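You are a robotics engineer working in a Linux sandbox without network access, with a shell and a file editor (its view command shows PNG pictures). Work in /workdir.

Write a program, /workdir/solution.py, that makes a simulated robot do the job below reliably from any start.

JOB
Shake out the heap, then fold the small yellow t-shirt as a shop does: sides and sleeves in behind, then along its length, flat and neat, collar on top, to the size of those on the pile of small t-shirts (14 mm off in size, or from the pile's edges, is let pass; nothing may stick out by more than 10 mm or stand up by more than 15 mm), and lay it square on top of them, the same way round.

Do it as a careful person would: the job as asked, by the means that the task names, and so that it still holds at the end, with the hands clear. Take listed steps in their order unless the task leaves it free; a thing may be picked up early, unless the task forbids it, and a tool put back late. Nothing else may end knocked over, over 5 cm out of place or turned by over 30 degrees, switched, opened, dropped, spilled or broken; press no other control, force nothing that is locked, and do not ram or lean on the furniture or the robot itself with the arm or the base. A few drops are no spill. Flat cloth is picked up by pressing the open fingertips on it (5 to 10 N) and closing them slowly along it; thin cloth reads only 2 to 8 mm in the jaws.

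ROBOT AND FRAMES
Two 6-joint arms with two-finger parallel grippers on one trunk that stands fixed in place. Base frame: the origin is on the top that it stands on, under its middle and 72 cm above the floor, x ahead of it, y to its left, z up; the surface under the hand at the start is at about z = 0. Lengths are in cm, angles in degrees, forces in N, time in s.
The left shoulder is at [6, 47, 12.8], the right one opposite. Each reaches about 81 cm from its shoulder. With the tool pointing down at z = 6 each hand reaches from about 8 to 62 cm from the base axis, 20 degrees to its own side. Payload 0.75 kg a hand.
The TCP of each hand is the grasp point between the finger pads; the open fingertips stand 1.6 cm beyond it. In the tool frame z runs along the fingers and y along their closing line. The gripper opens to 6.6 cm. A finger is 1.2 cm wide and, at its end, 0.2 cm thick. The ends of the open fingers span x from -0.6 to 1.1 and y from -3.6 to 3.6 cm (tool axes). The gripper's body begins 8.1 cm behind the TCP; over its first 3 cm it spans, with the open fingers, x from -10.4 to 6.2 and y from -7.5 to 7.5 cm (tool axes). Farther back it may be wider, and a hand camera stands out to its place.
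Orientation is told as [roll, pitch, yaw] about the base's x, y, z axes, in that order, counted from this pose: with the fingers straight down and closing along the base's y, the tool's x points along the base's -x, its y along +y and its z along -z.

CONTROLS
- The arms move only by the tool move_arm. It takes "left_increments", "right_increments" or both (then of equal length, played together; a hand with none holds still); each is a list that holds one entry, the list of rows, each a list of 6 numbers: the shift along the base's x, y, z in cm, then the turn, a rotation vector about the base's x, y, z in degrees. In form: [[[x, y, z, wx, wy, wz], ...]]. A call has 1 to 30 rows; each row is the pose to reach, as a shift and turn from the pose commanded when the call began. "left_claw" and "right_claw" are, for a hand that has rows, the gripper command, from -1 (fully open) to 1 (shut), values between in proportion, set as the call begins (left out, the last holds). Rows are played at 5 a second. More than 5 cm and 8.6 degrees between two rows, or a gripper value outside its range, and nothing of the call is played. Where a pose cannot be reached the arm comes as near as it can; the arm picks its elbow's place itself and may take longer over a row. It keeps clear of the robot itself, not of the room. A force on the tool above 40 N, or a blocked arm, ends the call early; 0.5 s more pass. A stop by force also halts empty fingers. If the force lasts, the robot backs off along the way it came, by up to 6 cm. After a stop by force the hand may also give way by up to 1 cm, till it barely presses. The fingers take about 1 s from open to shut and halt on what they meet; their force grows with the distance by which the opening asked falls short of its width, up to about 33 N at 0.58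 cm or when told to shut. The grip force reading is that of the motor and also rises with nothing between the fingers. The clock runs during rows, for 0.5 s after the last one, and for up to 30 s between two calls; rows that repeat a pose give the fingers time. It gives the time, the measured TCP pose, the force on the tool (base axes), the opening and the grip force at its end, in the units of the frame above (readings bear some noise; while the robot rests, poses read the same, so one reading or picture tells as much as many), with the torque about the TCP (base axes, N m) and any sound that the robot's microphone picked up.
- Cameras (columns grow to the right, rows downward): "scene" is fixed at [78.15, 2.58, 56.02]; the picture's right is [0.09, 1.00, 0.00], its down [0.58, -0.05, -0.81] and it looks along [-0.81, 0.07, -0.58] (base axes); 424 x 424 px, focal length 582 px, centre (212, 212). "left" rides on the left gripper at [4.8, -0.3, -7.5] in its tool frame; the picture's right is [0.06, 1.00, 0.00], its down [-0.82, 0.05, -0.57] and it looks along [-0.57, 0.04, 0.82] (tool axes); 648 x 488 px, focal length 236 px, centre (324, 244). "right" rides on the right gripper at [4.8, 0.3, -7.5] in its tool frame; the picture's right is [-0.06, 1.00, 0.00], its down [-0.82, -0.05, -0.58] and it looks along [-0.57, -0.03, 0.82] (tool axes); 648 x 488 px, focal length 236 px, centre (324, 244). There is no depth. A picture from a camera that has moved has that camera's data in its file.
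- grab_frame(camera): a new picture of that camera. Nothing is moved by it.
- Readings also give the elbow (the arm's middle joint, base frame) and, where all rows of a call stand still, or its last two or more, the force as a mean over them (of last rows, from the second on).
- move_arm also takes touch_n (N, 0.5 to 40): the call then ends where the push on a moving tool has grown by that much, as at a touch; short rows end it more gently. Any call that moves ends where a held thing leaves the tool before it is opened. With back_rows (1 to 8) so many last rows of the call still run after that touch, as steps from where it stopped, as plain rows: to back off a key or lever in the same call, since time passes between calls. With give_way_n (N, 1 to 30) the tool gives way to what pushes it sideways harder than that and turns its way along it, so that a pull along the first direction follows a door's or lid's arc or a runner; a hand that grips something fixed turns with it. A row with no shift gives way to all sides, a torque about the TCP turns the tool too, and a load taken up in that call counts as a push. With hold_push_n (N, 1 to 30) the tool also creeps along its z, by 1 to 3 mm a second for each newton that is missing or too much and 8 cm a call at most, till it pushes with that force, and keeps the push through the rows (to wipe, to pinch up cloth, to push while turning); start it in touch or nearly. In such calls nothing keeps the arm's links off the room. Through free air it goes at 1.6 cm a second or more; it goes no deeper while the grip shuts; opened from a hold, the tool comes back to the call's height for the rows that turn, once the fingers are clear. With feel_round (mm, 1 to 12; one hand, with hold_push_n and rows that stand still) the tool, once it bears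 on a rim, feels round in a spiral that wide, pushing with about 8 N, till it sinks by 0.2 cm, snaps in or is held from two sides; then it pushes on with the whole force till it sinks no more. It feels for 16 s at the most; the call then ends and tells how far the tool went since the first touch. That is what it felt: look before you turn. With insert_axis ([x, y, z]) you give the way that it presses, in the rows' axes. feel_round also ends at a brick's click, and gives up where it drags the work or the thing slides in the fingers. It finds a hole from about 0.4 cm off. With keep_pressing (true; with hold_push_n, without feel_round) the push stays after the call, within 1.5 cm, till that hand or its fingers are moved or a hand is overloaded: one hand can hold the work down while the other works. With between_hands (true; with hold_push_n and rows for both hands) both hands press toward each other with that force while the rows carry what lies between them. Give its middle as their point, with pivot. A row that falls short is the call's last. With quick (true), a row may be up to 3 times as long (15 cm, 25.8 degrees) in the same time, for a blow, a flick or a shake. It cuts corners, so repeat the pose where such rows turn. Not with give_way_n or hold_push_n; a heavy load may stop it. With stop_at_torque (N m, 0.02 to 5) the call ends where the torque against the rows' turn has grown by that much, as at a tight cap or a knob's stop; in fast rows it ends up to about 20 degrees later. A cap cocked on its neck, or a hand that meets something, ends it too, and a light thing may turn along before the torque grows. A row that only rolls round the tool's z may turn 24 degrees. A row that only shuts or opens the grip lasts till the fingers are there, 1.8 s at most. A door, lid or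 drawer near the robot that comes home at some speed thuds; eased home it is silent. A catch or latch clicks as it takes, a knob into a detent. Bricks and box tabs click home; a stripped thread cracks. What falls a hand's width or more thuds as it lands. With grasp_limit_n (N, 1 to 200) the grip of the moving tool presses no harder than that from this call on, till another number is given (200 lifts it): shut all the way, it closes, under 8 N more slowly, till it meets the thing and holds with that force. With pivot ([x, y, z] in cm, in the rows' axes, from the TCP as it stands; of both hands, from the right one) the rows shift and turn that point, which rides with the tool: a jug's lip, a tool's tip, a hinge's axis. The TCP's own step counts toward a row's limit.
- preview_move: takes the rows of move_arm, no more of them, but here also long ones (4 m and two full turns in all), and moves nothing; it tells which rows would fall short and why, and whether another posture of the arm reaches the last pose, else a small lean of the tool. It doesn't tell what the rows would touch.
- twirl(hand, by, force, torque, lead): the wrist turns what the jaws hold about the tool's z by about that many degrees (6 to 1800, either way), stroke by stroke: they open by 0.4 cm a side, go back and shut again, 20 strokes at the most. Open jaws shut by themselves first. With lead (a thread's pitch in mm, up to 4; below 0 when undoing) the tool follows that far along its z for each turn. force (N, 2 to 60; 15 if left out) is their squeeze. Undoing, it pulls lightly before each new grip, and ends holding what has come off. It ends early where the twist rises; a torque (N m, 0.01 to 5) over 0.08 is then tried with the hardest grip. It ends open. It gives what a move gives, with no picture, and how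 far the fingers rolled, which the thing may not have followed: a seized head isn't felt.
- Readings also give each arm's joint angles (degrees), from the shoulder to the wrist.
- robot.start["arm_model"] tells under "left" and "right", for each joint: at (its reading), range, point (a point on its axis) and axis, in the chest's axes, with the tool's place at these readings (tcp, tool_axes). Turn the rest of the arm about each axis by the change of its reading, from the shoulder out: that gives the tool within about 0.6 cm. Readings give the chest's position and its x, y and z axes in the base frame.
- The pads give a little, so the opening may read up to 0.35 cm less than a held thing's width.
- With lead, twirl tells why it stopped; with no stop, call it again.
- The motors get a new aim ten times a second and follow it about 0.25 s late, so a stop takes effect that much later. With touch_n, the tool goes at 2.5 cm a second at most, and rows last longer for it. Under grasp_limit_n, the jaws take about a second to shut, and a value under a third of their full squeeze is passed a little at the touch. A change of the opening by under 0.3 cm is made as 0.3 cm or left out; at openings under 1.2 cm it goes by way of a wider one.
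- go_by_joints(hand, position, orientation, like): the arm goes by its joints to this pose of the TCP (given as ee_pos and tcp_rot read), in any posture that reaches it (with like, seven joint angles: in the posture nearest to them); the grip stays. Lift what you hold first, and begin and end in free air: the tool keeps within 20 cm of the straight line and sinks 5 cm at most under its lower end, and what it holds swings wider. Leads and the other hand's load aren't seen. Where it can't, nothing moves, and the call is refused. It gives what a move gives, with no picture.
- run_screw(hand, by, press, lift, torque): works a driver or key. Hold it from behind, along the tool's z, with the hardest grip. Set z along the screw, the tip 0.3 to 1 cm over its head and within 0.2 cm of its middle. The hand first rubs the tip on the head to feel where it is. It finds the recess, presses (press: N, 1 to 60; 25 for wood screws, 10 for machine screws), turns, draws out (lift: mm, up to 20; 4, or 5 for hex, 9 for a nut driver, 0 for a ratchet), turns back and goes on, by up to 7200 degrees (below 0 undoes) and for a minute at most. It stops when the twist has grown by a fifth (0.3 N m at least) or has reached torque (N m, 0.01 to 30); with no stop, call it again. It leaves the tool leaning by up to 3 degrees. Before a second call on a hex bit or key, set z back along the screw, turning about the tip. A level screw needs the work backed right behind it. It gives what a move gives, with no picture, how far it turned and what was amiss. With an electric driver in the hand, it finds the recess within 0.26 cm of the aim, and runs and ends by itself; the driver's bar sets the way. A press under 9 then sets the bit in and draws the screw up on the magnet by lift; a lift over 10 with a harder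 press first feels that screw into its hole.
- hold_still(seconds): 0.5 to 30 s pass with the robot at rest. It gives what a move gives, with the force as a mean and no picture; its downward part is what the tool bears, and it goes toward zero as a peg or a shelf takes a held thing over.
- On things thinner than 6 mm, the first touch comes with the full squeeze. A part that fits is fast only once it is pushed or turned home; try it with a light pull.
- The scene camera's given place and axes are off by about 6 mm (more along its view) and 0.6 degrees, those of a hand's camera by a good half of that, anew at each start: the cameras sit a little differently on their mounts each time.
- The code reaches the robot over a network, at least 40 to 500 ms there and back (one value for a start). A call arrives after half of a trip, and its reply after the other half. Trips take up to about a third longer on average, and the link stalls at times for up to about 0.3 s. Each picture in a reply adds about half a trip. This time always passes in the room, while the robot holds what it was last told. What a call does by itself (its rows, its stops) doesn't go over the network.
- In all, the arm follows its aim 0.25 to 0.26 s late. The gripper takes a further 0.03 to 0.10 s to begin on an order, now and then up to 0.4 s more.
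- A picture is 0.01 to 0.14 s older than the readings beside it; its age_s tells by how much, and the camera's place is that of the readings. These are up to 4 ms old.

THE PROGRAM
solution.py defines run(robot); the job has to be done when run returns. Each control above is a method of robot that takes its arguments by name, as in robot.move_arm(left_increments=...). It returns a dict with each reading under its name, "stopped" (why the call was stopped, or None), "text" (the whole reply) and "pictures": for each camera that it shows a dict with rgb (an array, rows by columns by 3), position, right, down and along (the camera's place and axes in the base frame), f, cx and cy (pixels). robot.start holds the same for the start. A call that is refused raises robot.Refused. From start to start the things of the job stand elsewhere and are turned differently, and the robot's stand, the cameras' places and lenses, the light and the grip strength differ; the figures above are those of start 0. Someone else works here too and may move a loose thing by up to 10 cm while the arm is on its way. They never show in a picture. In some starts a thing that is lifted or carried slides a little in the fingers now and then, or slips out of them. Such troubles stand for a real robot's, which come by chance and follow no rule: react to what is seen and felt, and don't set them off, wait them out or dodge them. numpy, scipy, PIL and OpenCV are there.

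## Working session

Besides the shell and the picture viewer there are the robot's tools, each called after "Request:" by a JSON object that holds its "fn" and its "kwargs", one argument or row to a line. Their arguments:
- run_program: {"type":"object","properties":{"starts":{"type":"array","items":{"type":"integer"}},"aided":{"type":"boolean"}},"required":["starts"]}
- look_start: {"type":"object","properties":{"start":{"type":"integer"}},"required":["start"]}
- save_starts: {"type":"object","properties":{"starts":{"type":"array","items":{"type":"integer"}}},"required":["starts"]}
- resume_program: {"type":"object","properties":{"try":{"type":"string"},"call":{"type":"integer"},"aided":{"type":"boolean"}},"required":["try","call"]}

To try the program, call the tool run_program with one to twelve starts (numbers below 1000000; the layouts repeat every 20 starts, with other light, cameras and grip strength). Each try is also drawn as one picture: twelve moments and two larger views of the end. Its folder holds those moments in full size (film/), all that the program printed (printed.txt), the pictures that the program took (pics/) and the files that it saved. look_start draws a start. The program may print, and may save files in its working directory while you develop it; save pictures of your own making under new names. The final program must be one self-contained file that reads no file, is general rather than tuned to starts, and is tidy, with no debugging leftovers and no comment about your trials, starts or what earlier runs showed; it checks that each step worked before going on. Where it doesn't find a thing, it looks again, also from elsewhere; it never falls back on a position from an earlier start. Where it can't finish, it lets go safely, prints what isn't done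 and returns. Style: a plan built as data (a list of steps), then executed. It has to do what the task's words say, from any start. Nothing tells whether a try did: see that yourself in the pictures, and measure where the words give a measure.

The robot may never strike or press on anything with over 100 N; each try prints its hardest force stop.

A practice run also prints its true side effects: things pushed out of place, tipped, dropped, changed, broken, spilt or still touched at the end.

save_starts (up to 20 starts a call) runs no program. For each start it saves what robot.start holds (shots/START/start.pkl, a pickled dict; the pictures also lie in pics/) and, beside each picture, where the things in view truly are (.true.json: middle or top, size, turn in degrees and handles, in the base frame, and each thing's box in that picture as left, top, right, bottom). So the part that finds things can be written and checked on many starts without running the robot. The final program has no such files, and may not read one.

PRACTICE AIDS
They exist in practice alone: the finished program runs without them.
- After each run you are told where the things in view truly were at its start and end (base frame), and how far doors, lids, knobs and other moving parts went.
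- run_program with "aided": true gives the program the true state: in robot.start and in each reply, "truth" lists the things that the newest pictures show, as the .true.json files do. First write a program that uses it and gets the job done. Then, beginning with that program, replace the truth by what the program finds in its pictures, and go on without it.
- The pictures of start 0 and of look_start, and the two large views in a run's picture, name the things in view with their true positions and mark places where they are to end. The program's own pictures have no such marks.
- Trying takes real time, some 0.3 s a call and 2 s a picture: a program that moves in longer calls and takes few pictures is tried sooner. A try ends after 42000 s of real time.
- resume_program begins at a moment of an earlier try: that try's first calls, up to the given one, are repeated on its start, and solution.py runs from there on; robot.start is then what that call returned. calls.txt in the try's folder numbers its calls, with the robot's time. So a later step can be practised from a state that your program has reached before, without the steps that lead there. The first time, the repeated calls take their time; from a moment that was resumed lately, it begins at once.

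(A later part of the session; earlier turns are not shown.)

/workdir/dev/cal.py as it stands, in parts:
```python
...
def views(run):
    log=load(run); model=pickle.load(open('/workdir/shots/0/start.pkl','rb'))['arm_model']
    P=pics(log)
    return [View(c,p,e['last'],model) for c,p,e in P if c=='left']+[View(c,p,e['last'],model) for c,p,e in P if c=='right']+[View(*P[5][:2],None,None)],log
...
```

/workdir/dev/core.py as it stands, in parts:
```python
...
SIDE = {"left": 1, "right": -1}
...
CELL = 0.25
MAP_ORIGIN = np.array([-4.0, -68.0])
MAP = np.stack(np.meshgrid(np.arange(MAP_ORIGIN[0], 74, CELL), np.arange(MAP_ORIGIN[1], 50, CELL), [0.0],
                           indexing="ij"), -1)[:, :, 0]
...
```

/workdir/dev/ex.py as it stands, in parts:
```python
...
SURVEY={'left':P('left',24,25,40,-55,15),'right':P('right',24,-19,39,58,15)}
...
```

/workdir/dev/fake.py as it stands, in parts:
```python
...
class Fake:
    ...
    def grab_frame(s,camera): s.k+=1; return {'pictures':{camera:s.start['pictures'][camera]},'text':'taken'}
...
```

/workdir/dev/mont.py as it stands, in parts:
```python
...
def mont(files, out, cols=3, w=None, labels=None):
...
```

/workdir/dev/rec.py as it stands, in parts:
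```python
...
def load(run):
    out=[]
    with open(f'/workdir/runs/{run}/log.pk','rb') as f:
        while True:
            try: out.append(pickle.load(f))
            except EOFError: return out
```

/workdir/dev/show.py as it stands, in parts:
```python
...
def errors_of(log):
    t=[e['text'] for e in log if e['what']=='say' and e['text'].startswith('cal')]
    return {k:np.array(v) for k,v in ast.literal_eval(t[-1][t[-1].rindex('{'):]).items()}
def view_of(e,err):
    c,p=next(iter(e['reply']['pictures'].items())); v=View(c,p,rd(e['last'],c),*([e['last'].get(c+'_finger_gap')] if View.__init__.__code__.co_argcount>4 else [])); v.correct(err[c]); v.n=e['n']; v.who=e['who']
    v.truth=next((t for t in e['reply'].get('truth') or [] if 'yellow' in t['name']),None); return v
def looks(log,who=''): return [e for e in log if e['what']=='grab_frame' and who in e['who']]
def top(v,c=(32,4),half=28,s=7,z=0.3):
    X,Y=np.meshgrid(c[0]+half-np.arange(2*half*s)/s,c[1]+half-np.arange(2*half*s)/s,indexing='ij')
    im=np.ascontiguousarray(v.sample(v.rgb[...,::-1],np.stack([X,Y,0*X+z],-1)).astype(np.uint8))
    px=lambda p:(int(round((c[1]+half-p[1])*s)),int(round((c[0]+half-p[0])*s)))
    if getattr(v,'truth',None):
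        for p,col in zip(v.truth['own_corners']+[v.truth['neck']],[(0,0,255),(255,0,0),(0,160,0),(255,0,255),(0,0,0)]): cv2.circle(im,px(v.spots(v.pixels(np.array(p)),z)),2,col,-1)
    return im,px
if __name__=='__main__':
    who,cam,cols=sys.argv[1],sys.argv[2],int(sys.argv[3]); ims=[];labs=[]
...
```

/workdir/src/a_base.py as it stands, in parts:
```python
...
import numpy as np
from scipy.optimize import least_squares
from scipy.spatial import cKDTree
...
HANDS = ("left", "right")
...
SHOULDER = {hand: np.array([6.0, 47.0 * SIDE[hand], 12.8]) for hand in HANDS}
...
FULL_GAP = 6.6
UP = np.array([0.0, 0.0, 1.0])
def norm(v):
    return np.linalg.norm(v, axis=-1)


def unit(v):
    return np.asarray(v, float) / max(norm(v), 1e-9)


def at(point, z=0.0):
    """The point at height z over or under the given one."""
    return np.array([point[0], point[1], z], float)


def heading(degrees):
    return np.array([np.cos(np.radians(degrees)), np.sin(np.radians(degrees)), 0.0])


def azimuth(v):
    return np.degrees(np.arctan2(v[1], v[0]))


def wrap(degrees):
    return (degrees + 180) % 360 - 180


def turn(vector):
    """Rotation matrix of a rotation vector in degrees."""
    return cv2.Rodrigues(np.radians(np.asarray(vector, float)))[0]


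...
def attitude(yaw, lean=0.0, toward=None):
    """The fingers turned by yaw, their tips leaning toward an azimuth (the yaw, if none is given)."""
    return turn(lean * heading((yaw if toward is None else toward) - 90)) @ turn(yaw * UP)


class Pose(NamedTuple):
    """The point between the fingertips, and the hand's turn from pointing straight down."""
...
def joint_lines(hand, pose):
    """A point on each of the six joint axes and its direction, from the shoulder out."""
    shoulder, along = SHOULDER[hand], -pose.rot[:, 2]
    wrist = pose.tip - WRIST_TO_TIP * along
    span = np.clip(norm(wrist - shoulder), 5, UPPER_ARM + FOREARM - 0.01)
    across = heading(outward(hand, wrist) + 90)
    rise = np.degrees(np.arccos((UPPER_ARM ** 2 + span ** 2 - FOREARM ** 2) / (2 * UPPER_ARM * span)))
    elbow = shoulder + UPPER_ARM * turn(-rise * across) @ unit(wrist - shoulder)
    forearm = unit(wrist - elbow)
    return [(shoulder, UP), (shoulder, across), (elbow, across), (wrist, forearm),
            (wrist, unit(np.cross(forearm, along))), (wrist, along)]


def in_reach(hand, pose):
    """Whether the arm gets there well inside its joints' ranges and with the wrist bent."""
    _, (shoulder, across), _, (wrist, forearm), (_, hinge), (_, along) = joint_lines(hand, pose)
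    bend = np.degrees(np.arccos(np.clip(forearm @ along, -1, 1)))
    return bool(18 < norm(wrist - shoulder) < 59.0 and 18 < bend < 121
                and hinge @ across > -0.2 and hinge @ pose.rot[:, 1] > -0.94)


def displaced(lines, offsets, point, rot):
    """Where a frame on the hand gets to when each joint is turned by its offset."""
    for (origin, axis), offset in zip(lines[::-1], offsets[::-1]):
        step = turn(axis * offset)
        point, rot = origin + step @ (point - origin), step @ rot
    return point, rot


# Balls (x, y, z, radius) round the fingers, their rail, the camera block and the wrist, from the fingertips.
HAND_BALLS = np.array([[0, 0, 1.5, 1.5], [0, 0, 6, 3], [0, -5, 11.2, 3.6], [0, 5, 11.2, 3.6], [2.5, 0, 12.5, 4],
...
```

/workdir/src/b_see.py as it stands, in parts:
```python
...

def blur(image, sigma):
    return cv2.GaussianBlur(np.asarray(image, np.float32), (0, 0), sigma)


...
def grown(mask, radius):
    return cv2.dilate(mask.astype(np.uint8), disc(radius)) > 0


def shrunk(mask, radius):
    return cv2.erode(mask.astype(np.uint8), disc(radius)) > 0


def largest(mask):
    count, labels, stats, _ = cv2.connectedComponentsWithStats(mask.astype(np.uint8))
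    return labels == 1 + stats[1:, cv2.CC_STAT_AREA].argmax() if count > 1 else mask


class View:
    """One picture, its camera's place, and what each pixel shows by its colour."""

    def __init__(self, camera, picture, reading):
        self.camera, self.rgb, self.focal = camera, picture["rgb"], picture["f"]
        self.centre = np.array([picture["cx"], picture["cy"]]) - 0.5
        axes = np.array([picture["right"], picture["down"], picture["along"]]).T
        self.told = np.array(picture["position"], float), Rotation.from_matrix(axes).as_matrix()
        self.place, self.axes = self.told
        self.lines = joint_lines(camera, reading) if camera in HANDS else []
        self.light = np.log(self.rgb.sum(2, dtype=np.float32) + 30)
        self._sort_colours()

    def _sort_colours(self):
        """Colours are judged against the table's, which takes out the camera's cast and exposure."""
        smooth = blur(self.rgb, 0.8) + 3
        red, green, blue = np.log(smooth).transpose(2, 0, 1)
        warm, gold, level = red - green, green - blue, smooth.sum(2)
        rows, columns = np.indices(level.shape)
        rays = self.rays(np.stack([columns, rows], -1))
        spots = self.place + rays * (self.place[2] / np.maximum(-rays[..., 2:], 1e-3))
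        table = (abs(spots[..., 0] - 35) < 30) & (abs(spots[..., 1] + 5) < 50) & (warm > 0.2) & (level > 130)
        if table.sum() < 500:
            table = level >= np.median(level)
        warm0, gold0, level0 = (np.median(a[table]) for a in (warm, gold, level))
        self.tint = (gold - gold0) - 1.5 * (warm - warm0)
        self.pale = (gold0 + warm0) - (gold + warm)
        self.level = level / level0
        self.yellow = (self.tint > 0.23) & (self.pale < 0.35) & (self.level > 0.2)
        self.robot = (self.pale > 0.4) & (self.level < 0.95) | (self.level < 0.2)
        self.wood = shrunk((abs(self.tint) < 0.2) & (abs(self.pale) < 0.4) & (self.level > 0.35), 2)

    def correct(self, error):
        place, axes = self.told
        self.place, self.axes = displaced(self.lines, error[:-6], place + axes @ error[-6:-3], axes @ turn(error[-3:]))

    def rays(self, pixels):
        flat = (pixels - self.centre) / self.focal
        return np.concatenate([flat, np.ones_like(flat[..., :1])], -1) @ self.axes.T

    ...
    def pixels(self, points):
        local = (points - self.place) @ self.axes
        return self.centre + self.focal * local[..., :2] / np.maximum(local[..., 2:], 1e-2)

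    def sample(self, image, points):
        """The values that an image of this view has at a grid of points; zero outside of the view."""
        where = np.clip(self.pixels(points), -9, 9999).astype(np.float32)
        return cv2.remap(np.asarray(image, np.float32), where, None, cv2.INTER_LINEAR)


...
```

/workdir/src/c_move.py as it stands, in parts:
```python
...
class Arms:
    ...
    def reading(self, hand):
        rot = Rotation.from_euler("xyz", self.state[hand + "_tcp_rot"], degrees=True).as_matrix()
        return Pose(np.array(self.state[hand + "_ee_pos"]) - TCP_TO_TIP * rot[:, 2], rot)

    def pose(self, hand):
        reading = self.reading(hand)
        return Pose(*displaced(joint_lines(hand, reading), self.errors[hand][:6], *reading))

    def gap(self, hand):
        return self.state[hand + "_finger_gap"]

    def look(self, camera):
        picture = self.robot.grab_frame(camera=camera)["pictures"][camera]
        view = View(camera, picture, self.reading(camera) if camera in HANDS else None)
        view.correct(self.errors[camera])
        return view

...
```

View /workdir/view/a.jpg

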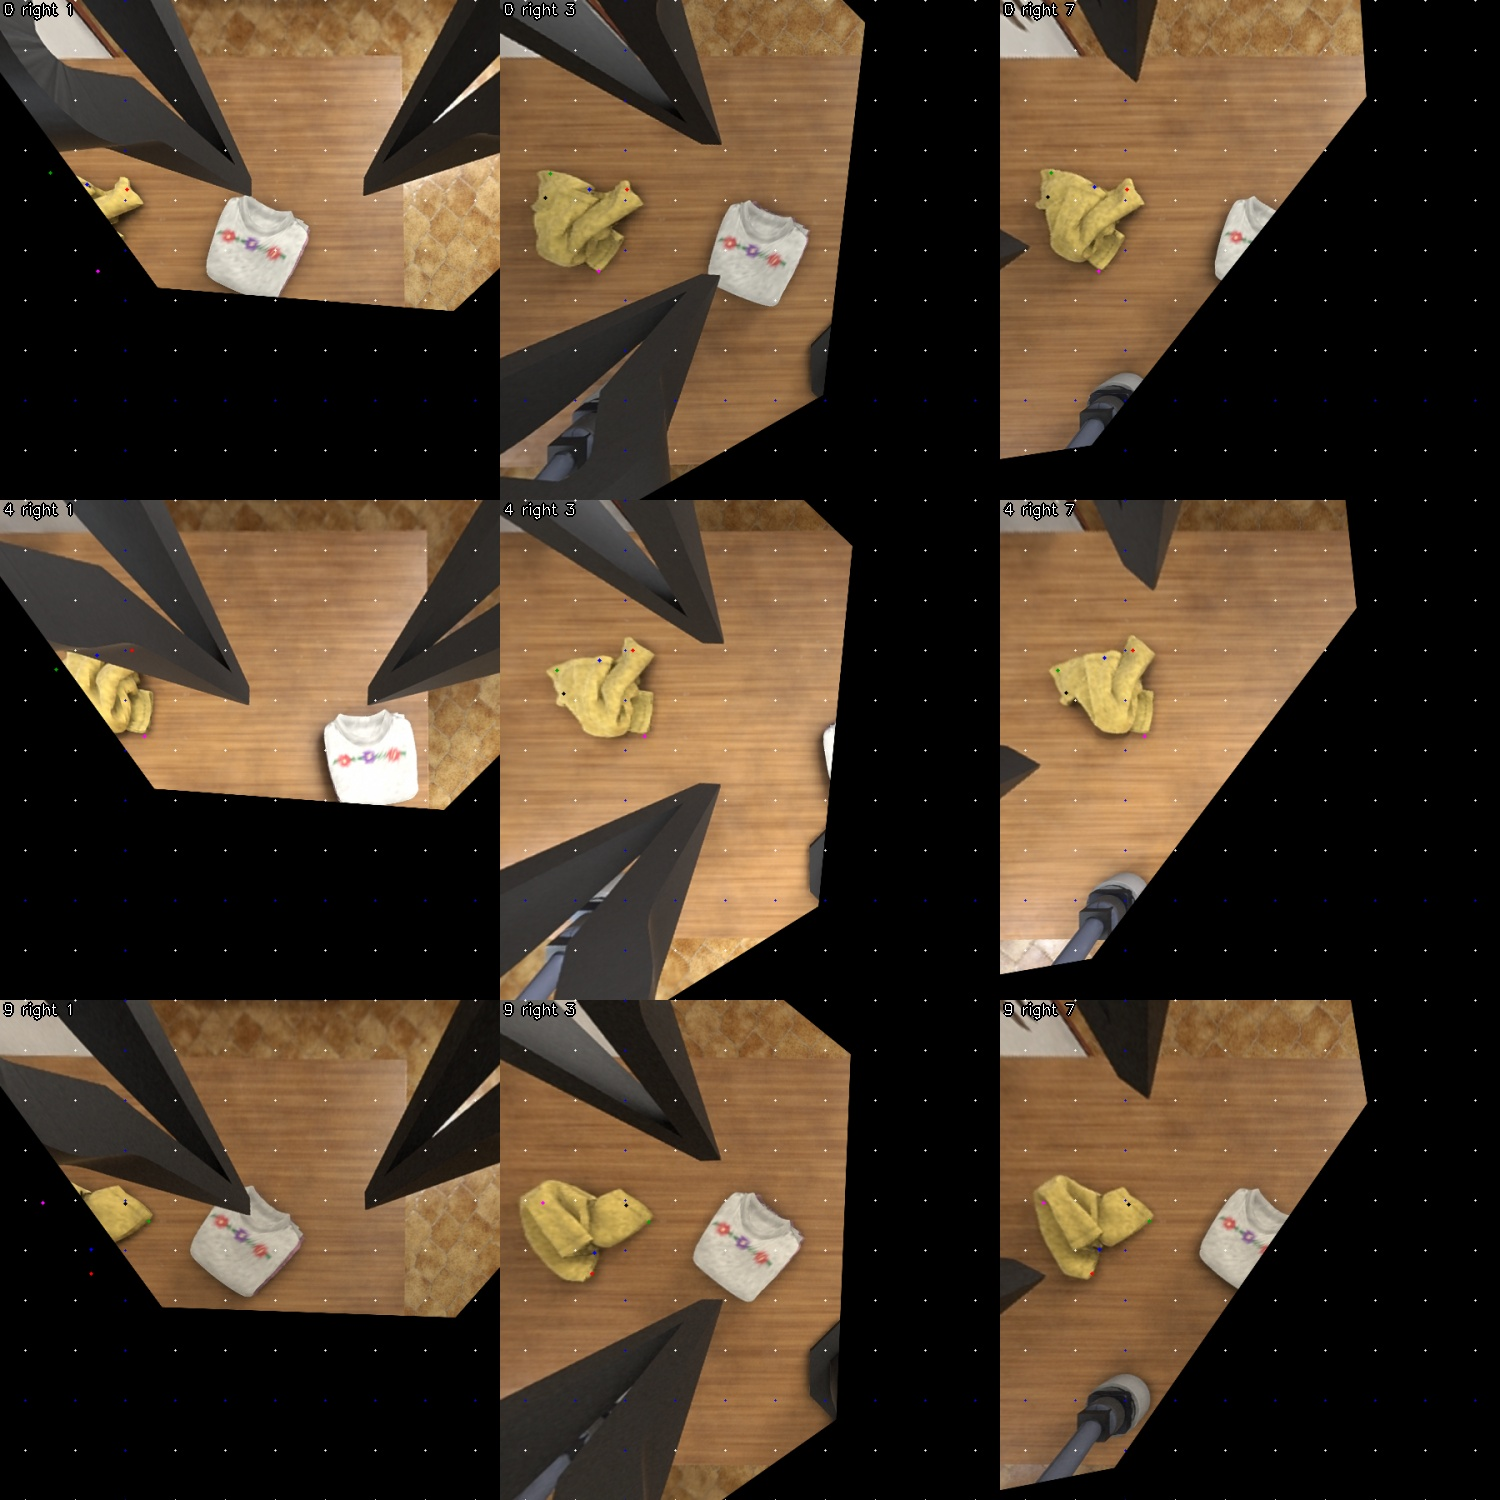

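```bash
cd /workdir; python3 - <<'E'
s=open('src/a_base.py').read()
i=s.index('def in_reach'); j=s.index('def displaced')
s=s[:i]+s[j:]
i=s.index('# Balls (x, y, z')
s=s[:i]+'''# Balls (x, y, z, radius) round the fingers, their rail, the camera, the motor and the wrist, from the fingertips.
HAND_BALLS = np.array([[0, 0, 1.5, 1.5], [0, -2, 6.5, 2.6], [0, 2, 6.5, 2.6], [0, -5, 11.2, 3.4], [0, 5, 11.2, 3.4],
                       [-3, 0, 12, 4], [7, 0, 13, 4.6], [0, 0, 17, 4], [0, 0, 21.6, 4.5]])


def arm_balls(pose, lines):
    """Balls that cover the hand and the forearm."""
    return np.r_[np.c_[pose.tip + HAND_BALLS[:, :3] @ pose.rot.T, HAND_BALLS[:, 3]],
                 np.c_[np.linspace(lines[3][0], lines[2][0], 6)[1:], np.full(5, 4.0)]]


def room_between(poses):
    a, b = (arm_balls(poses[hand], joint_lines(hand, poses[hand])) for hand in HANDS)
    return (norm(a[:, None, :3] - b[:, :3]) - a[:, 3:] - b[:, 3]).min()


def in_reach(hand, pose, spare=1.0):
    """Whether the arm gets there with its wrist bent and clear of the table, the post, the wall and itself."""
    lines = joint_lines(hand, pose)
    _, (shoulder, across), (elbow, _), (wrist, forearm), (_, hinge), (_, along) = lines
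    bend = np.degrees(np.arccos(np.clip(forearm @ along, -1, 1)))
    if not (norm(wrist - shoulder) < 59.8 - spare and 12 + 6 * spare < bend < 125 - 5 * spare
            and hinge @ across > -0.5 + 0.3 * spare and hinge @ pose.rot[:, 1] > -0.98 + 0.05 * spare):
        return False
    balls = arm_balls(pose, lines)
    centres, radii = balls[:, :3], balls[:, 3]
    body = slice(3, len(HAND_BALLS))
    own_arm = np.r_[[at(shoulder, 4)], np.linspace(shoulder, elbow, 6)[:-1]]
    return bool(min((centres[body, 2] - radii[body]).min(),
                    (norm(centres[:, :2]) - radii - np.where(centres[:, 2] < 10, 4.0, 2.5)).min(),
                    (norm(centres[body, None] - own_arm).min(1) - radii[body]).min() - 5,
                    SHOULDER["left"][1] + 8 - elbow[1]) > spare)
'''
s=s.replace('''    return [(shoulder, UP), (shoulder, across), (elbow, across), (wrist, forearm),
            (wrist, unit(np.cross(forearm, along))), (wrist, along)]''','''    hinge = unit(forearm[[1, 2, 0]] * along[[2, 0, 1]] - forearm[[2, 0, 1]] * along[[1, 2, 0]])
    return [(shoulder, UP), (shoulder, across), (elbow, across), (wrist, forearm), (wrist, hinge), (wrist, along)]''')
s=s.replace('''    return np.linalg.norm(v, axis=-1)''','''    return np.sqrt(np.square(v).sum(-1))''')
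open('src/a_base.py','w').write(s)

s=open('src/b_see.py').read()
s=s.replace('''    def __init__(self, camera, picture, reading):
        self.camera, self.rgb, self.focal = camera, picture["rgb"], picture["f"]''','''    def __init__(self, camera, picture, reading=None, gap=FULL_GAP):
        self.camera, self.rgb, self.focal, self.reading, self.gap = camera, picture["rgb"], picture["f"], reading, gap''')
s=s.replace('''        self.robot = (self.pale > 0.4) & (self.level < 0.95) | (self.level < 0.2)
''','')
s=s.replace('''    def rays(self, pixels):''','''    def open_pixels(self):
        """The pixels that the camera's own fingers leave free."""
        fingers = np.zeros(self.light.shape, np.uint8)
        if self.reading:
            tip, rot = displaced(self.lines, self.error[:-6], *self.reading)
            for side in (1, -1):
                corners = tip + ((FINGER + [0, self.gap / 2, 0]) * [1, side, 1]) @ rot.T
                cv2.fillConvexPoly(fingers, cv2.convexHull(self.pixels(corners).astype(np.int32)), 1)
        return ~grown(fingers, 9)

    def rays(self, pixels):''')
s=s.replace('''        place, axes = self.told
        self.place''','''        (place, axes), self.error = self.told, error
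        self.place''')
s=s.replace('''

def blur(''','''
# Corners round one finger, from its tip.
FINGER = np.array([[-0.6, 0, 0], [0.6, 0, 0], [-0.6, 0.3, 0], [-1.6, 0, 7], [1.4, 0, 7], [-1.9, 4.5, 6], [1.4, 4.5, 6],
                   [-2, 5, 9], [3, 0, 9]])


def blur(''',1)
open('src/b_see.py','w').write(s)
s=open('src/c_move.py').read()
s=s.replace('''        picture = self.robot.grab_frame(camera=camera)["pictures"][camera]
        view = View(camera, picture, self.reading(camera) if camera in HANDS else None)
''','''        picture = picture or self.robot.grab_frame(camera=camera)["pictures"][camera]
        view = View(camera, picture, *((self.reading(camera), self.gap(camera)) if camera in HANDS else ()))
''').replace('def look(self, camera):','def look(self, camera, picture=None):')
open('src/c_move.py','w').write(s)
E
cat > build.sh <<'E'
#!/bin/sh
cd /workdir; cat src/[a-z]_*.py > dev/core.py
E
chmod +x build.sh; ./build.sh; cd dev; export OMP_NUM_THREADS=1; cat > t2.py <<'E'
from show import *
ims=[];labs=[]
for run in ['005_start0','005_start3','005_start12']:
    log=load(run); err=errors_of(log); L=looks(log,'pinch')[-2:]+looks(log,'survey')[-1:]
    for e in L:
        v=view_of(e,err); im=v.rgb[...,::-1].copy()
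        for m,c in ((v.open_pixels(),(0,255,0)),(v.yellow,(255,0,0))):
            cv2.drawContours(im,cv2.findContours(m.astype(np.uint8),cv2.RETR_LIST,cv2.CHAIN_APPROX_NONE)[0],-1,c,1)
        ims.append(im); labs.append(f'{run[9:]} {v.camera} {v.n}')
mont(ims,'/workdir/view/a.jpg',3,560,labs)
E
python3 t2.py
```

```text
(no output)
```

View /workdir/view/a.jpg

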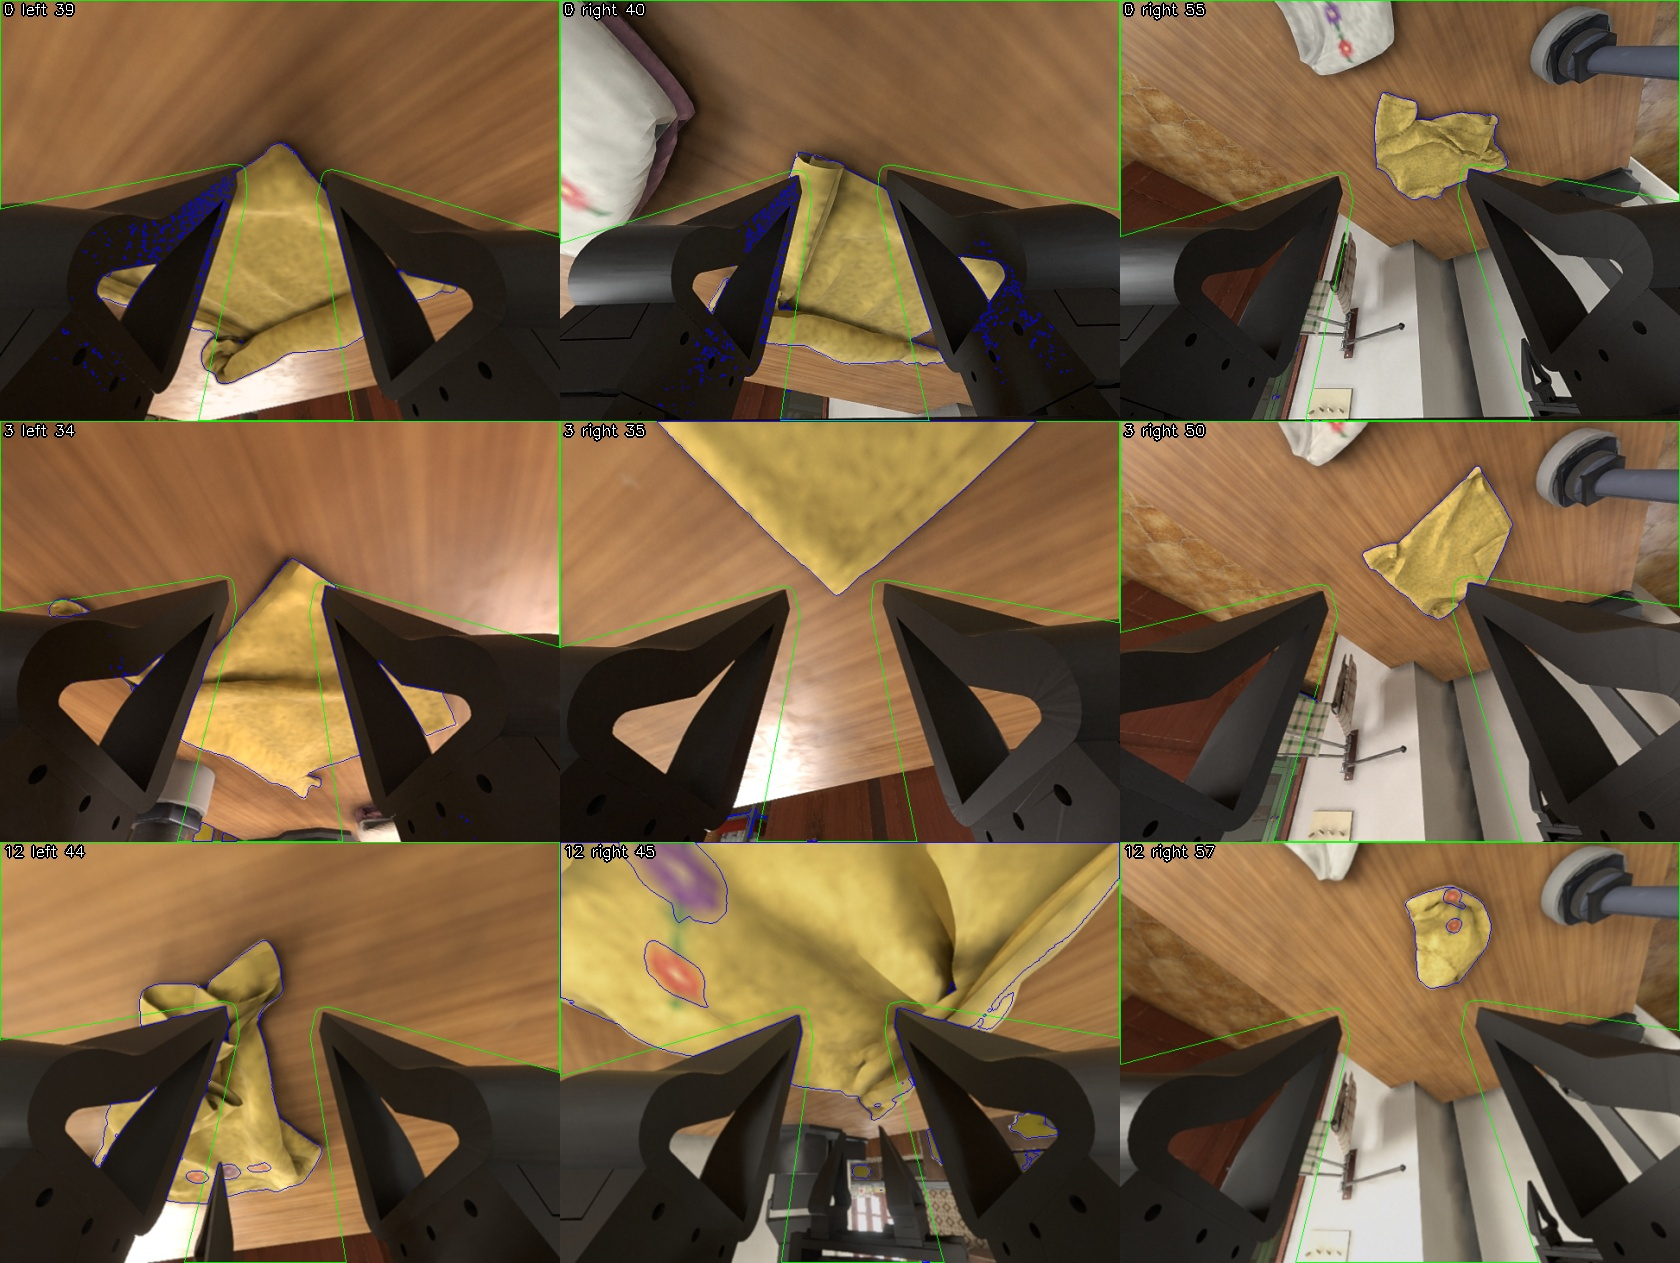

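```bash
cd /workdir; cat > src/d_cloth.py <<'E'


# ---------------------------------------------------------------- the shirt as seen from above

# The shirt's pattern: how far each place is from the middle line, and how far down from the collar.
NAPE, NECK, SEAM, CUFF_TOP, CUFF_END = (0, 1.2), (4.7, 0), (11.2, 3.4), (20.2, 10.8), (15.4, 16.8)
ARMPIT, HEM_CORNER, HEM_MIDDLE = (12.3, 15.2), (13.2, 34.4), (0, 35.2)
HALF_PATTERN = np.array([NAPE, NECK, SEAM, CUFF_TOP, CUFF_END, ARMPIT, HEM_CORNER, HEM_MIDDLE], float)
PATTERN = np.r_[HALF_PATTERN, HALF_PATTERN[-2:0:-1] * [-1, 1]]
PACE = 0.5


class Frame(NamedTuple):
    """Where a shirt lies: the point between the collar's two tips, and the azimuth from hem to collar."""
    origin: np.ndarray
    up: float

    @property
    def axes(self):
        return np.array([heading(self.up + 90), -heading(self.up)])

    def point(self, place, side=1):
        return self.origin + np.multiply(place, [side, 1]) @ self.axes

    def place(self, points):
        return (points - self.origin) @ self.axes.T


def paced(loop, smoothing):
    """Evenly spaced points along a closed line, running anticlockwise, and the outward normal at each."""
    loop = loop if cv2.contourArea(np.float32(loop[:, :2]), True) > 0 else loop[::-1]
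    loop = np.r_[loop, loop[:1]]
    run = np.r_[0, np.cumsum(norm(np.diff(loop, axis=0)))]
    points = np.stack([np.interp(np.arange(0, run[-1], PACE), run, column) for column in loop.T], 1)
    ahead = gaussian_filter1d(points, smoothing, axis=0, order=1, mode="wrap")
    return points, np.cross(ahead, UP) / np.maximum(norm(ahead), 1e-6)[:, None]


class Patch:
    """A region of the map with its outline."""

    def __init__(self, mask, seen):
        self.mask, self.seen = binary_fill_holes(largest(blur(mask, 0.8) > 0.5)), seen
        self.area = self.mask.sum() * CELL ** 2
        self.depth = CELL * (distance_transform_edt(self.mask) - distance_transform_edt(~self.mask) + 0.5 - self.mask)
        self.outline = self.normals = np.zeros((0, 3))
        if self.area > 4:
            cells = max(cv2.findContours(np.uint8(self.mask), cv2.RETR_EXTERNAL, cv2.CHAIN_APPROX_NONE)[0], key=len)
            loop = gaussian_filter1d(MAP[cells[:, 0, 1], cells[:, 0, 0]], 0.8, axis=0, mode="wrap")
            self.outline, self.normals = paced(loop, 1.2)
            self.outline += self.normals * CELL / 2
            self.centre = MAP[self.mask].mean(0)
        self.in_sight = on_map(shrunk(seen, 3), self.outline) > 0.5

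    def corners(self):
        """The outline's convex corners, each with its inward direction and how sharp it is."""
        def bend(reach):
            back, ahead = (np.roll(self.outline, by, 0) - self.outline for by in (reach, -reach))
            return wrap(azimuth(ahead.T) - azimuth(-back.T)), back + ahead

        (fine, _), (coarse, inward) = bend(2), bend(5)
        sharpness = np.minimum(fine + 15, coarse) / 90
        peaks = (fine + coarse == maximum_filter1d(fine + coarse, 9, mode="wrap")) & (sharpness > 0.4)
        peaks &= minimum_filter1d(self.in_sight, 5, mode="wrap")
        return [Corner(self.outline[i], unit(inward[i]), min(sharpness[i], 1.0)) for i in np.flatnonzero(peaks)]


class Corner(NamedTuple):
    point: np.ndarray
    inward: np.ndarray
    worth: float


def on_map(values, points):
    cells = (np.asarray(points)[..., :2] - MAP_ORIGIN) / CELL
    return map_coordinates(np.float32(values), cells.reshape(-1, 2).T, order=1, mode="nearest").reshape(cells.shape[:-1])


def seen_from(view, pixels, z):
    seen = view.sample(view.open_pixels(), MAP + z * UP) > 0.99
    return Patch(seen & (view.sample(pixels, MAP + z * UP) > 0.5), seen)


def common(patches):
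    """What some view shows and no view rules out."""
    shown = np.any([patch.mask for patch in patches], 0)
    ruled_out = np.any([patch.seen & (patch.depth < -CELL) for patch in patches], 0)
    return Patch(shown & ~ruled_out, np.any([patch.seen for patch in patches], 0))


class Cloth:
    """The yellow shirt on the table, from several views."""

    def __init__(self, views, z=0.3):
        self.views, self.z = views, z
        self.sights = [seen_from(view, view.yellow, z) for view in views]
        self.patch = common(self.sights)

    def loose_ends(self):
        """Corners to take hold of. Those that lie flat show at one spot from all sides, and are worth more."""
        found = [(view, corner) for view, sight in zip(self.views, self.sights) if sight.area > 4
                 for corner in sight.corners() if on_map(self.patch.depth, corner.point) > -0.8]
        ends = [corner._replace(worth=0.3 * corner.worth) for corner in self.patch.corners()]
        for view, corner in found:
            alike = [(v, c) for v, c in found if norm(c.point - corner.point) < 0.7 and c.inward @ corner.inward > 0.7]
            slants = [(v.place - corner.point) / v.place[2] for v, _ in alike]
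            flat = min(max(norm(a - b) for a in slants for b in slants) / 0.6, 1)
            point, inward, worth = (np.mean(values, 0) for values in zip(*(c for _, c in alike)))
            ends.append(Corner(point, unit(inward), worth * (0.5 + 0.5 * flat)))
        kept = []
        for end in sorted(ends, key=lambda end: -end.worth):
            if all(norm(end.point - other.point) > 2.5 for other in kept):
                kept.append(end)
        return kept


class Match:
    """The pattern laid over a patch so that as much of their outlines as can be runs together."""

    EDGE, NORMALS = paced(Frame(np.zeros(3), 0).point(PATTERN), 1.2)
    PLACES = Frame(np.zeros(3), 0).place(EDGE)

    def __init__(self, patch, frame):
        self.patch, self.frame = patch, frame
        outline, normals = patch.outline[patch.in_sight], patch.normals[patch.in_sight]
        tree = cKDTree(np.c_[outline, 2 * normals])
        for reach in (2.5, 2.0, 1.5, 1.5, 1.0, 1.0, 1.0, 1.0):
            rot = turn(self.frame.up * UP)
            edge = self.frame.origin + self.EDGE @ rot.T
            apart, nearest = tree.query(np.c_[edge, 2 * self.NORMALS @ rot.T])
            self.support = np.exp(-0.5 * (apart / reach) ** 2)
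            normal = normals[nearest]
            slopes = np.c_[normal[:, :2], np.cross(edge - self.frame.origin, normal)[:, 2]] * self.support[:, None]
            off = ((outline[nearest] - edge) * normal).sum(1) * self.support
            change = np.linalg.solve(slopes.T @ slopes + 0.1 * np.eye(3), slopes.T @ off)
            self.frame = Frame(self.frame.origin + at(change), self.frame.up + np.degrees(change[2]))
        cells = (self.frame.point(PATTERN)[:, :2] - MAP_ORIGIN) / CELL
        inside = cv2.fillPoly(np.zeros(patch.mask.shape, np.uint8), [np.int32(cells[:, ::-1].round())], 1) > 0
        self.filled = (inside & patch.mask).sum() / max(inside.sum(), 1)
        self.spilt = (patch.mask & ~grown(inside, 4)).sum() / patch.mask.sum()
        self.score = self.support.mean() - 0.7 * self.spilt

    def near(self, place, side, radius):
        """How well the outline bears out the pattern round one of its places, from 0 to 1."""
        return self.support[norm(self.PLACES - np.multiply(place, [side, 1])) < radius].mean()


def best_match(patch):
    """Tries the pattern in every direction, at the shift that most pieces of the outline vote for."""
    outline, normals = patch.outline[patch.in_sight], patch.normals[patch.in_sight]
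    guesses = []
    for up in range(0, 360, 6):
        rot = turn(up * UP)
        ours, theirs = np.nonzero(normals @ (Match.NORMALS @ rot.T).T > 0.96)
        shifts = outline[ours] - (Match.EDGE @ rot.T)[theirs] - patch.centre
        votes = blur(np.histogram2d(shifts[:, 0], shifts[:, 1], 80, [[-40, 40]] * 2)[0], 1.2)
        middles = np.indices(votes.shape).transpose(1, 2, 0) - 39.5 - 17 * heading(up)[:2]
        votes *= norm(middles) < 11
        best = np.unravel_index(votes.argmax(), votes.shape)
        guesses.append((votes[best], Frame(patch.centre + at(np.subtract(best, 39.5)), up)))
    peaks = maximum_filter1d([votes for votes, _ in guesses], 3, mode="wrap")
    return max((Match(patch, frame) for (votes, frame), peak in zip(guesses, peaks) if votes == peak),
               key=lambda match: match.score)
E
python3 - <<'E'
s=open('/workdir/src/a_base.py').read()
s=s.replace("from scipy.optimize","from scipy.ndimage import (binary_fill_holes, distance_transform_edt, gaussian_filter1d, map_coordinates,\n                           maximum_filter1d, minimum_filter1d)\nfrom scipy.optimize")
open('/workdir/src/a_base.py','w').write(s)
E
./build.sh; cd dev; cat >> show.py <<'E'
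E
python3 - <<'E'
s=open('/workdir/dev/show.py').read()
s=s.replace("if __name__","""def draw(C,M=None,c=(32,4),half=28,s=7,ends=True):
    ims=[top(v,c,half,s,C.z) for v in C.views[-2:]]; px=ims[0][1]
    X,Y=np.meshgrid(c[0]+half-np.arange(2*half*s)/s,c[1]+half-np.arange(2*half*s)/s,indexing='ij'); G=np.stack([X,Y,0*X+C.z],-1)
    W=[v.sample(v.open_pixels(),G)*1e6/(1+norm(G-v.place))+1e-9 for v in C.views[-2:]]
    im=np.ascontiguousarray(np.where((W[0]>=W[-1])[...,None],ims[0][0],ims[-1][0]))
    if M is not None:
        for p,w in zip(M.frame.point(M.PLACES)[::2],M.support[::2]): cv2.circle(im,px(p),1,(0,255,0) if w>.6 else (0,0,255),-1)
    if ends:
        for e in C.loose_ends():
            cv2.line(im,px(e.point),px(e.point+2*e.inward),(255,0,0),1); cv2.putText(im,f'{e.worth*10:.0f}',px(e.point-2*e.inward),0,.4,(255,255,255),1)
    return im
def surveys(log,who='survey'):
    err=errors_of(log); L=looks(log,who); out=[]
    for e in L:
        if out and out[-1][-1].n==e['n']-1: out[-1].append(view_of(e,err))
        else: out.append([view_of(e,err)])
    return out
if __name__""")
open('/workdir/dev/show.py','w').write(s)
E
export OMP_NUM_THREADS=1; cat > t2.py <<'E'
from show import *
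import glob,time
ims=[];labs=[]
for n in (0,4,6,15,1,12,17,2,5,9,3):
    log=load(f'005_start{n}'); err=errors_of(log)
    V=[view_of(e,err) for e in looks(log,'calibrate')]
    ims.append(draw(Cloth(V),None,(36,6),16,12)); labs.append(f'{n} heap')
    for V in surveys(log)[:1 if n in(1,17,9) else 2]:
        t=time.time(); C=Cloth(V); M=best_match(C.patch); t=time.time()-t
        ims.append(draw(C,M)); labs.append(f'{n} #{V[0].n} s{M.score:.2f} f{M.filled:.2f} h{M.near(HEM_CORNER,1,6):.1f} {M.near(HEM_CORNER,-1,6):.1f}')
print(t)
mont(ims,'/workdir/view/a.jpg',6,320,labs)
E
python3 t2.py
```

```text
0.09551739692687988
```

View /workdir/view/a.jpg

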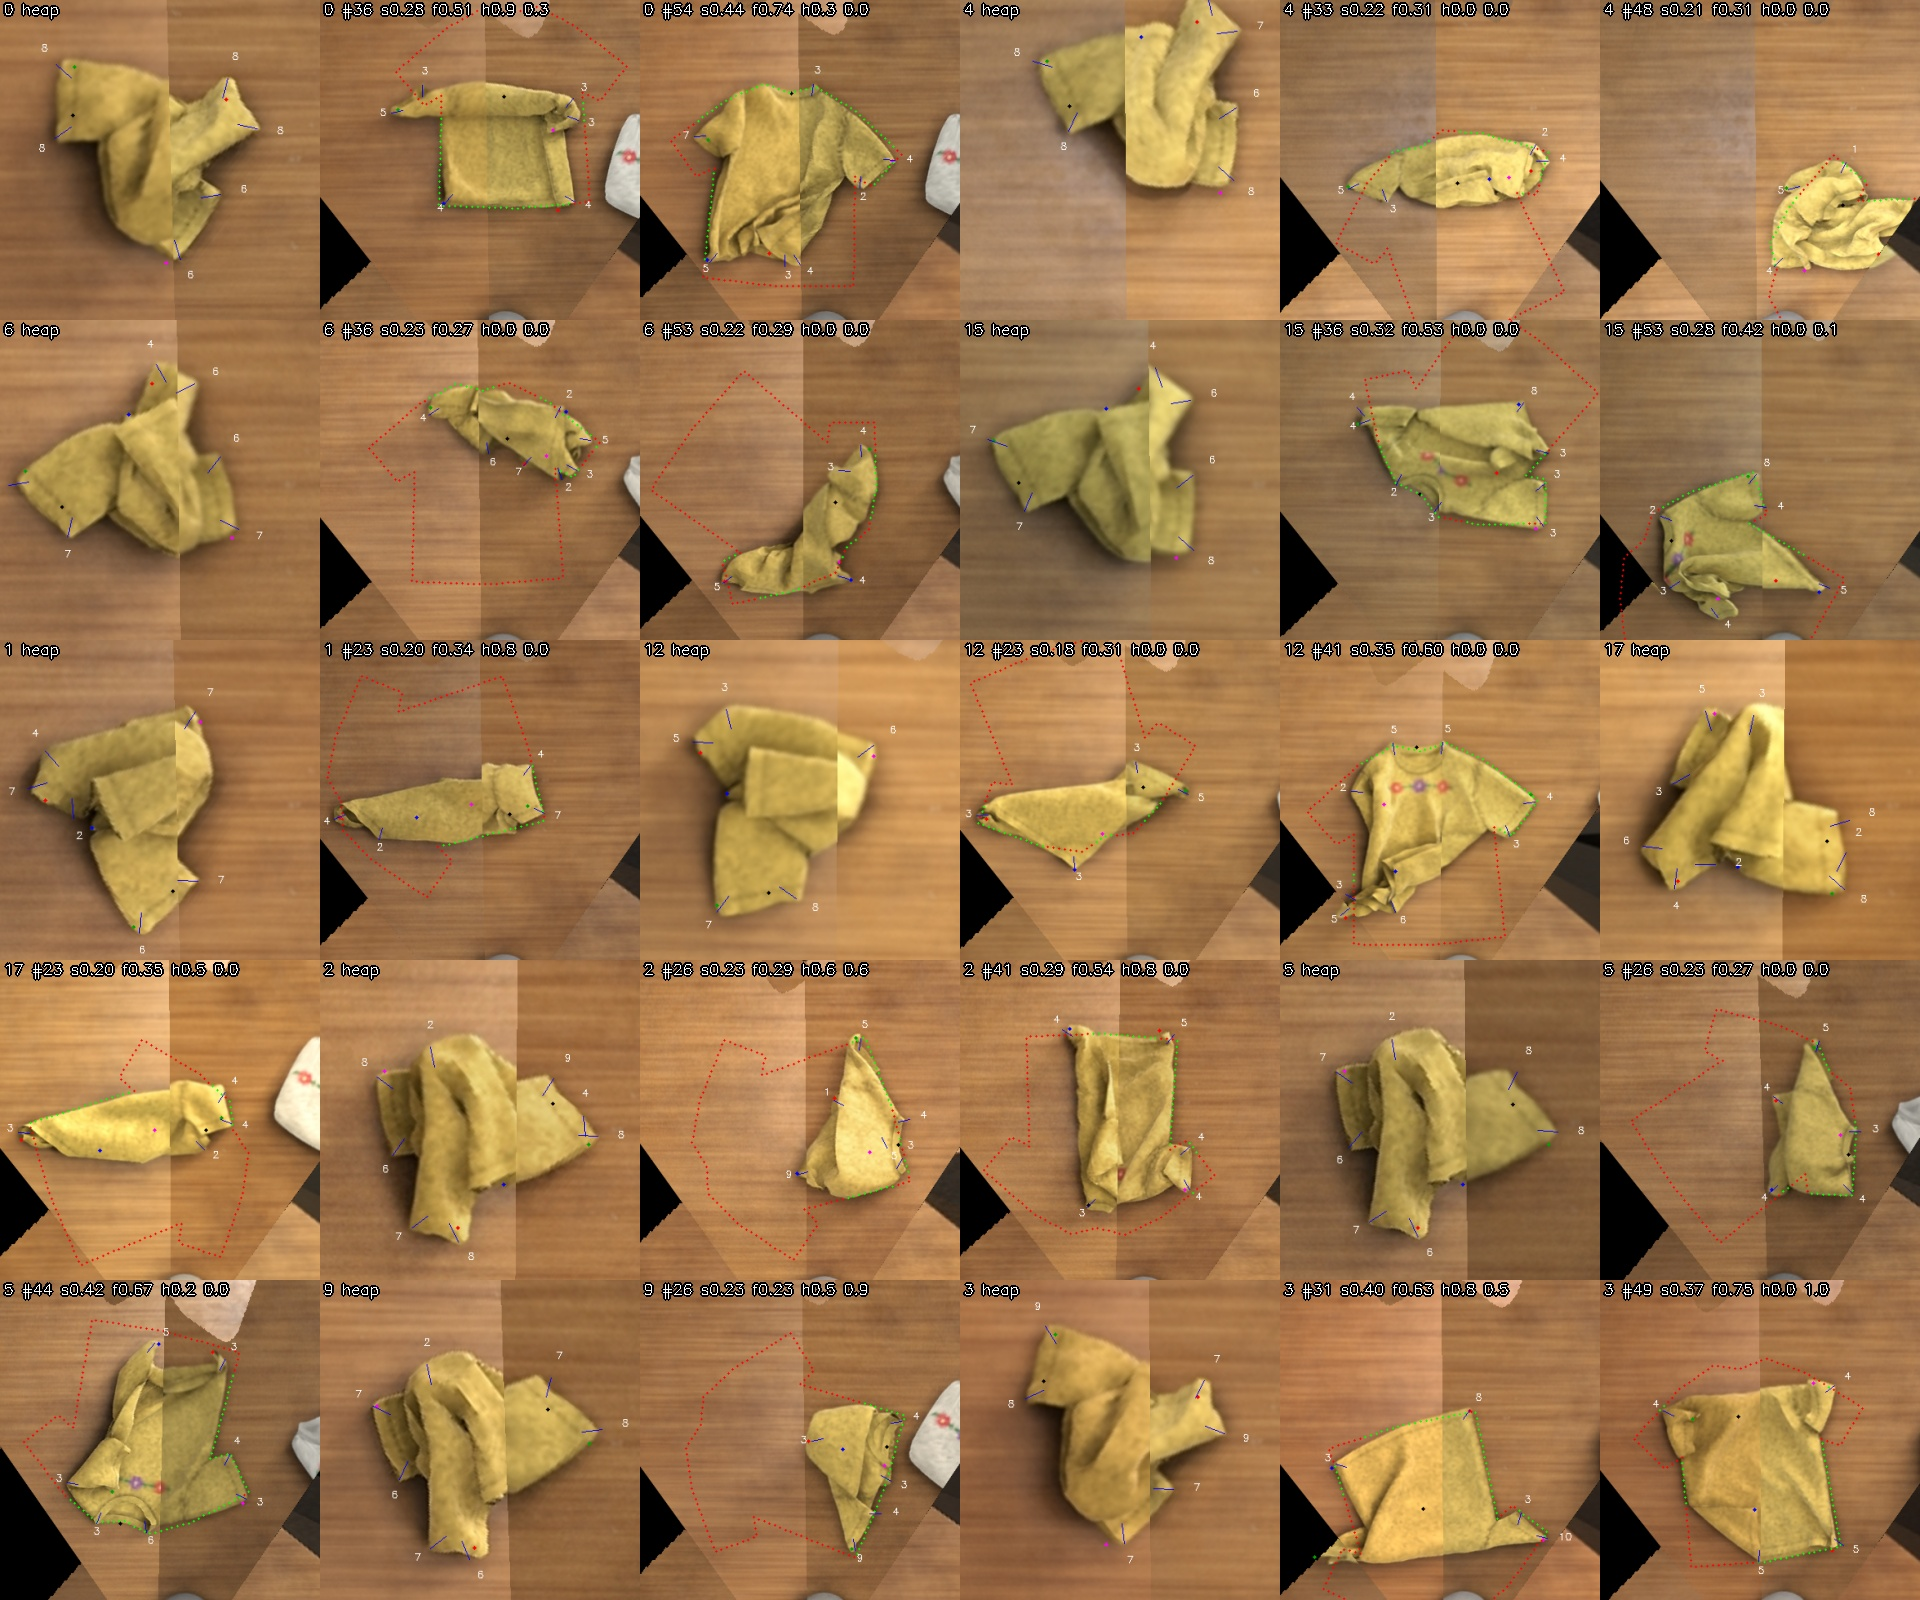

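```bash
cd /workdir/dev; export OMP_NUM_THREADS=1; cat > t2.py <<'E'
from show import *
log=load('005_start0'); V=surveys(log)[0]
G=np.stack(np.meshgrid(np.arange(8,53,1.),np.arange(-20,32,1.),[0.],indexing='ij'),-1)[:,:,0]
core_=(abs(G[...,0]-30)<20)&(abs(G[...,1]-4)<17)
O={v.camera:(v,v.open_pixels(),v.reading.rot.T@(v.told[0]-v.reading.tip),v.reading.rot.T@v.told[1]) for v in V}
def cov(h,q):
    v,m,p,a=O[h]; v.place=q.tip+q.rot@p; v.axes=q.rot@a
    m=m.copy(); m[:8]=0
    return v.sample(m,G)>.99
rng=np.random.default_rng(0)
for h,y in (('left',27),('right',-19)):
    res=[]
    for i in range(6000):
        x=rng.uniform(18,42); z=rng.uniform(38,44); yy=y+rng.uniform(-3,3); yaw=-SIDE[h]*rng.uniform(20,110); l=rng.uniform(0,45); p=np.array([x,yy,z])
        q=Pose(p,attitude(yaw,l))
        if not in_reach(h,q): continue
        c=cov(h,q); own=SIDE[h]*(G[...,1]-5)>0
        res.append((2*c[own].mean()+c[core_].mean()+.5*c.mean(),c[own].mean(),c[core_].mean(),c.mean(),x,yy,z,yaw,l))
    for r in sorted(res)[::-1][:4]: print(h,np.round(r,2))
from ex import SURVEY
for h in HANDS:
    c=cov(h,SURVEY[h]); own=SIDE[h]*(G[...,1]-5)>0; print(c[own].mean(),c[core_].mean(),c.mean())
import glob
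for run in sorted(glob.glob('../runs/005*')):
    log=load(run[8:]); o=[]; last=None
    for e in log:
        if e['what']=='move_arm':
            if 'hold_push_n' in e['args']:
                o.append(f"{e['reply']['t']-last['t']:.1f}("+','.join(f"{last[h+'_ft_force'][2]:.0f}>{e['reply'][h+'_ft_force'][2]:.0f} dz{e['reply'][h+'_ee_pos'][2]-last[h+'_ee_pos'][2]:.1f}" for h in HANDS if h+'_increments' in e['args'])+')')
            last=e['reply']
    print(*o)
E
python3 t2.py; grep -h '!!' ../runs/005*/trace.txt | sed 's/[0-9.]\+/N/g' | cut -c1-260 | sort | uniq -c | sort -rn | head -12
```

```text
left [  3.43   1.     0.97   0.93  28.35  28.8   40.18 -90.49  14.51]
left [  3.43   0.98   0.99   0.95  18.24  29.93  42.43 -75.79  16.54]
left [  3.41   1.     0.95   0.92  27.03  28.68  40.16 -91.4   11.75]
left [  3.41   0.99   0.96   0.93  23.59  29.85  39.93 -89.05  16.91]
right [  3.46   1.     0.98   0.95  34.51 -21.82  38.99  92.7   21.28]
right [  3.46   1.     0.98   0.95  27.49 -20.29  40.9   93.94  18.48]
right [  3.45   0.99   1.     0.95  35.41 -21.96  39.26  99.91  20.58]
right [  3.45   1.     0.98   0.93  23.13 -21.35  42.62  75.78  14.69]
0.8598290598290599 0.9759129759129759 0.8666666666666667
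0.9404444444444444 0.9805749805749806 0.8829059829059829
2.7(8>10 dz-0.0) 2.3(8>10 dz-0.1) 2.3(4>9 dz-0.3,10>10 dz0.0)
1.9(9>10 dz-0.0) 2.7(8>8 dz-0.0,6>11 dz0.0) 2.0(1>4 dz-0.7,11>10 dz-0.0)
2.2(8>10 dz-0.0) 2.9(7>9 dz-0.1,7>10 dz-0.0) 2.9(4>10 dz-0.9,3>9 dz-0.0)
2.5(6>11 dz-0.1) 6.3(6>10 dz-0.0,3>9 dz-0.1) 6.4(-5>8 dz-1.3,1>9 dz-0.1)
6.3(8>10 dz-0.0) 2.6(12>12 dz0.1) 6.3(5>9 dz-0.1,9>9 dz-0.0)
1.9(10>10 dz-0.0) 6.0(6>12 dz-0.1,8>9 dz-0.1) 2.3(-3>4 dz-0.4,2>10 dz-0.2)
2.1(19>8 dz-0.0,13>12 dz0.0) 2.3(5>11 dz-0.1,8>11 dz-0.1)
6.0(5>11 dz-0.1,3>9 dz-0.2) 6.1(7>11 dz-0.1,4>9 dz-0.3)
6.0(6>9 dz-0.0) 6.0(8>11 dz-0.4) 6.0(-3>10 dz-0.7,11>6 dz-0.2)
2.4(10>10 dz-0.0,5>12 dz-0.0) 2.2(8>10 dz-0.0,11>9 dz-0.0)
6.0(8>11 dz-0.0) 2.2(8>10 dz-0.0) 2.6(7>9 dz-0.2,13>9 dz-0.1)
2.4(12>10 dz-0.1,5>12 dz-0.0) 2.0(6>4 dz-0.6,2>4 dz-0.6)
     28       !! None ['stops so far: N, the hardest at N N']
      9       !! None ['stops so far: N']
      6       !! None ['hardest press of base, trunk or arm so far: N N', 'stops so far: N, the hardest at N N']
      5       !! stopped in row N (left hand): the arm was blocked (upper arm on something outside); the commanded pose is now the measured one ['hardest press of base, trunk or arm so far: N N', 'stops so far: N', 'stopped in row N (left hand): the arm was blocked (u
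      4       !! stopped in row N (right hand): the force on the tool passed its limit at N N (the readings are from after the stop) (hand on the other arm); the commanded pose is now the measured one ['stops so far: N, the hardest at N N', 'stopped in row N (right ha
      3       !! stopped in row N (left hand): the arm was blocked (upper arm on something outside); the commanded pose is now the measured one ['hardest press of base, trunk or arm so far: N N', 'stops so far: N, the hardest at N N', 'stopped in row N (left hand): th
      2       !! None ['hardest press of base, trunk or arm so far: N N', 'stops so far: N']
      1       !! stopped in row N (left hand): the force on the tool passed its limit at N N (the readings are from after the stop) (hand on the other arm); the commanded pose is now the measured one ['hardest press of base, trunk or arm so far: N N', 'stops so far: N
      1       !! stopped in row N (left hand): the arm was blocked (hand on the other arm); the commanded pose is now the measured one ['stops so far: N', 'stopped in row N (left hand): the arm was blocked (hand on the other arm); the commanded pose is now the measure
```

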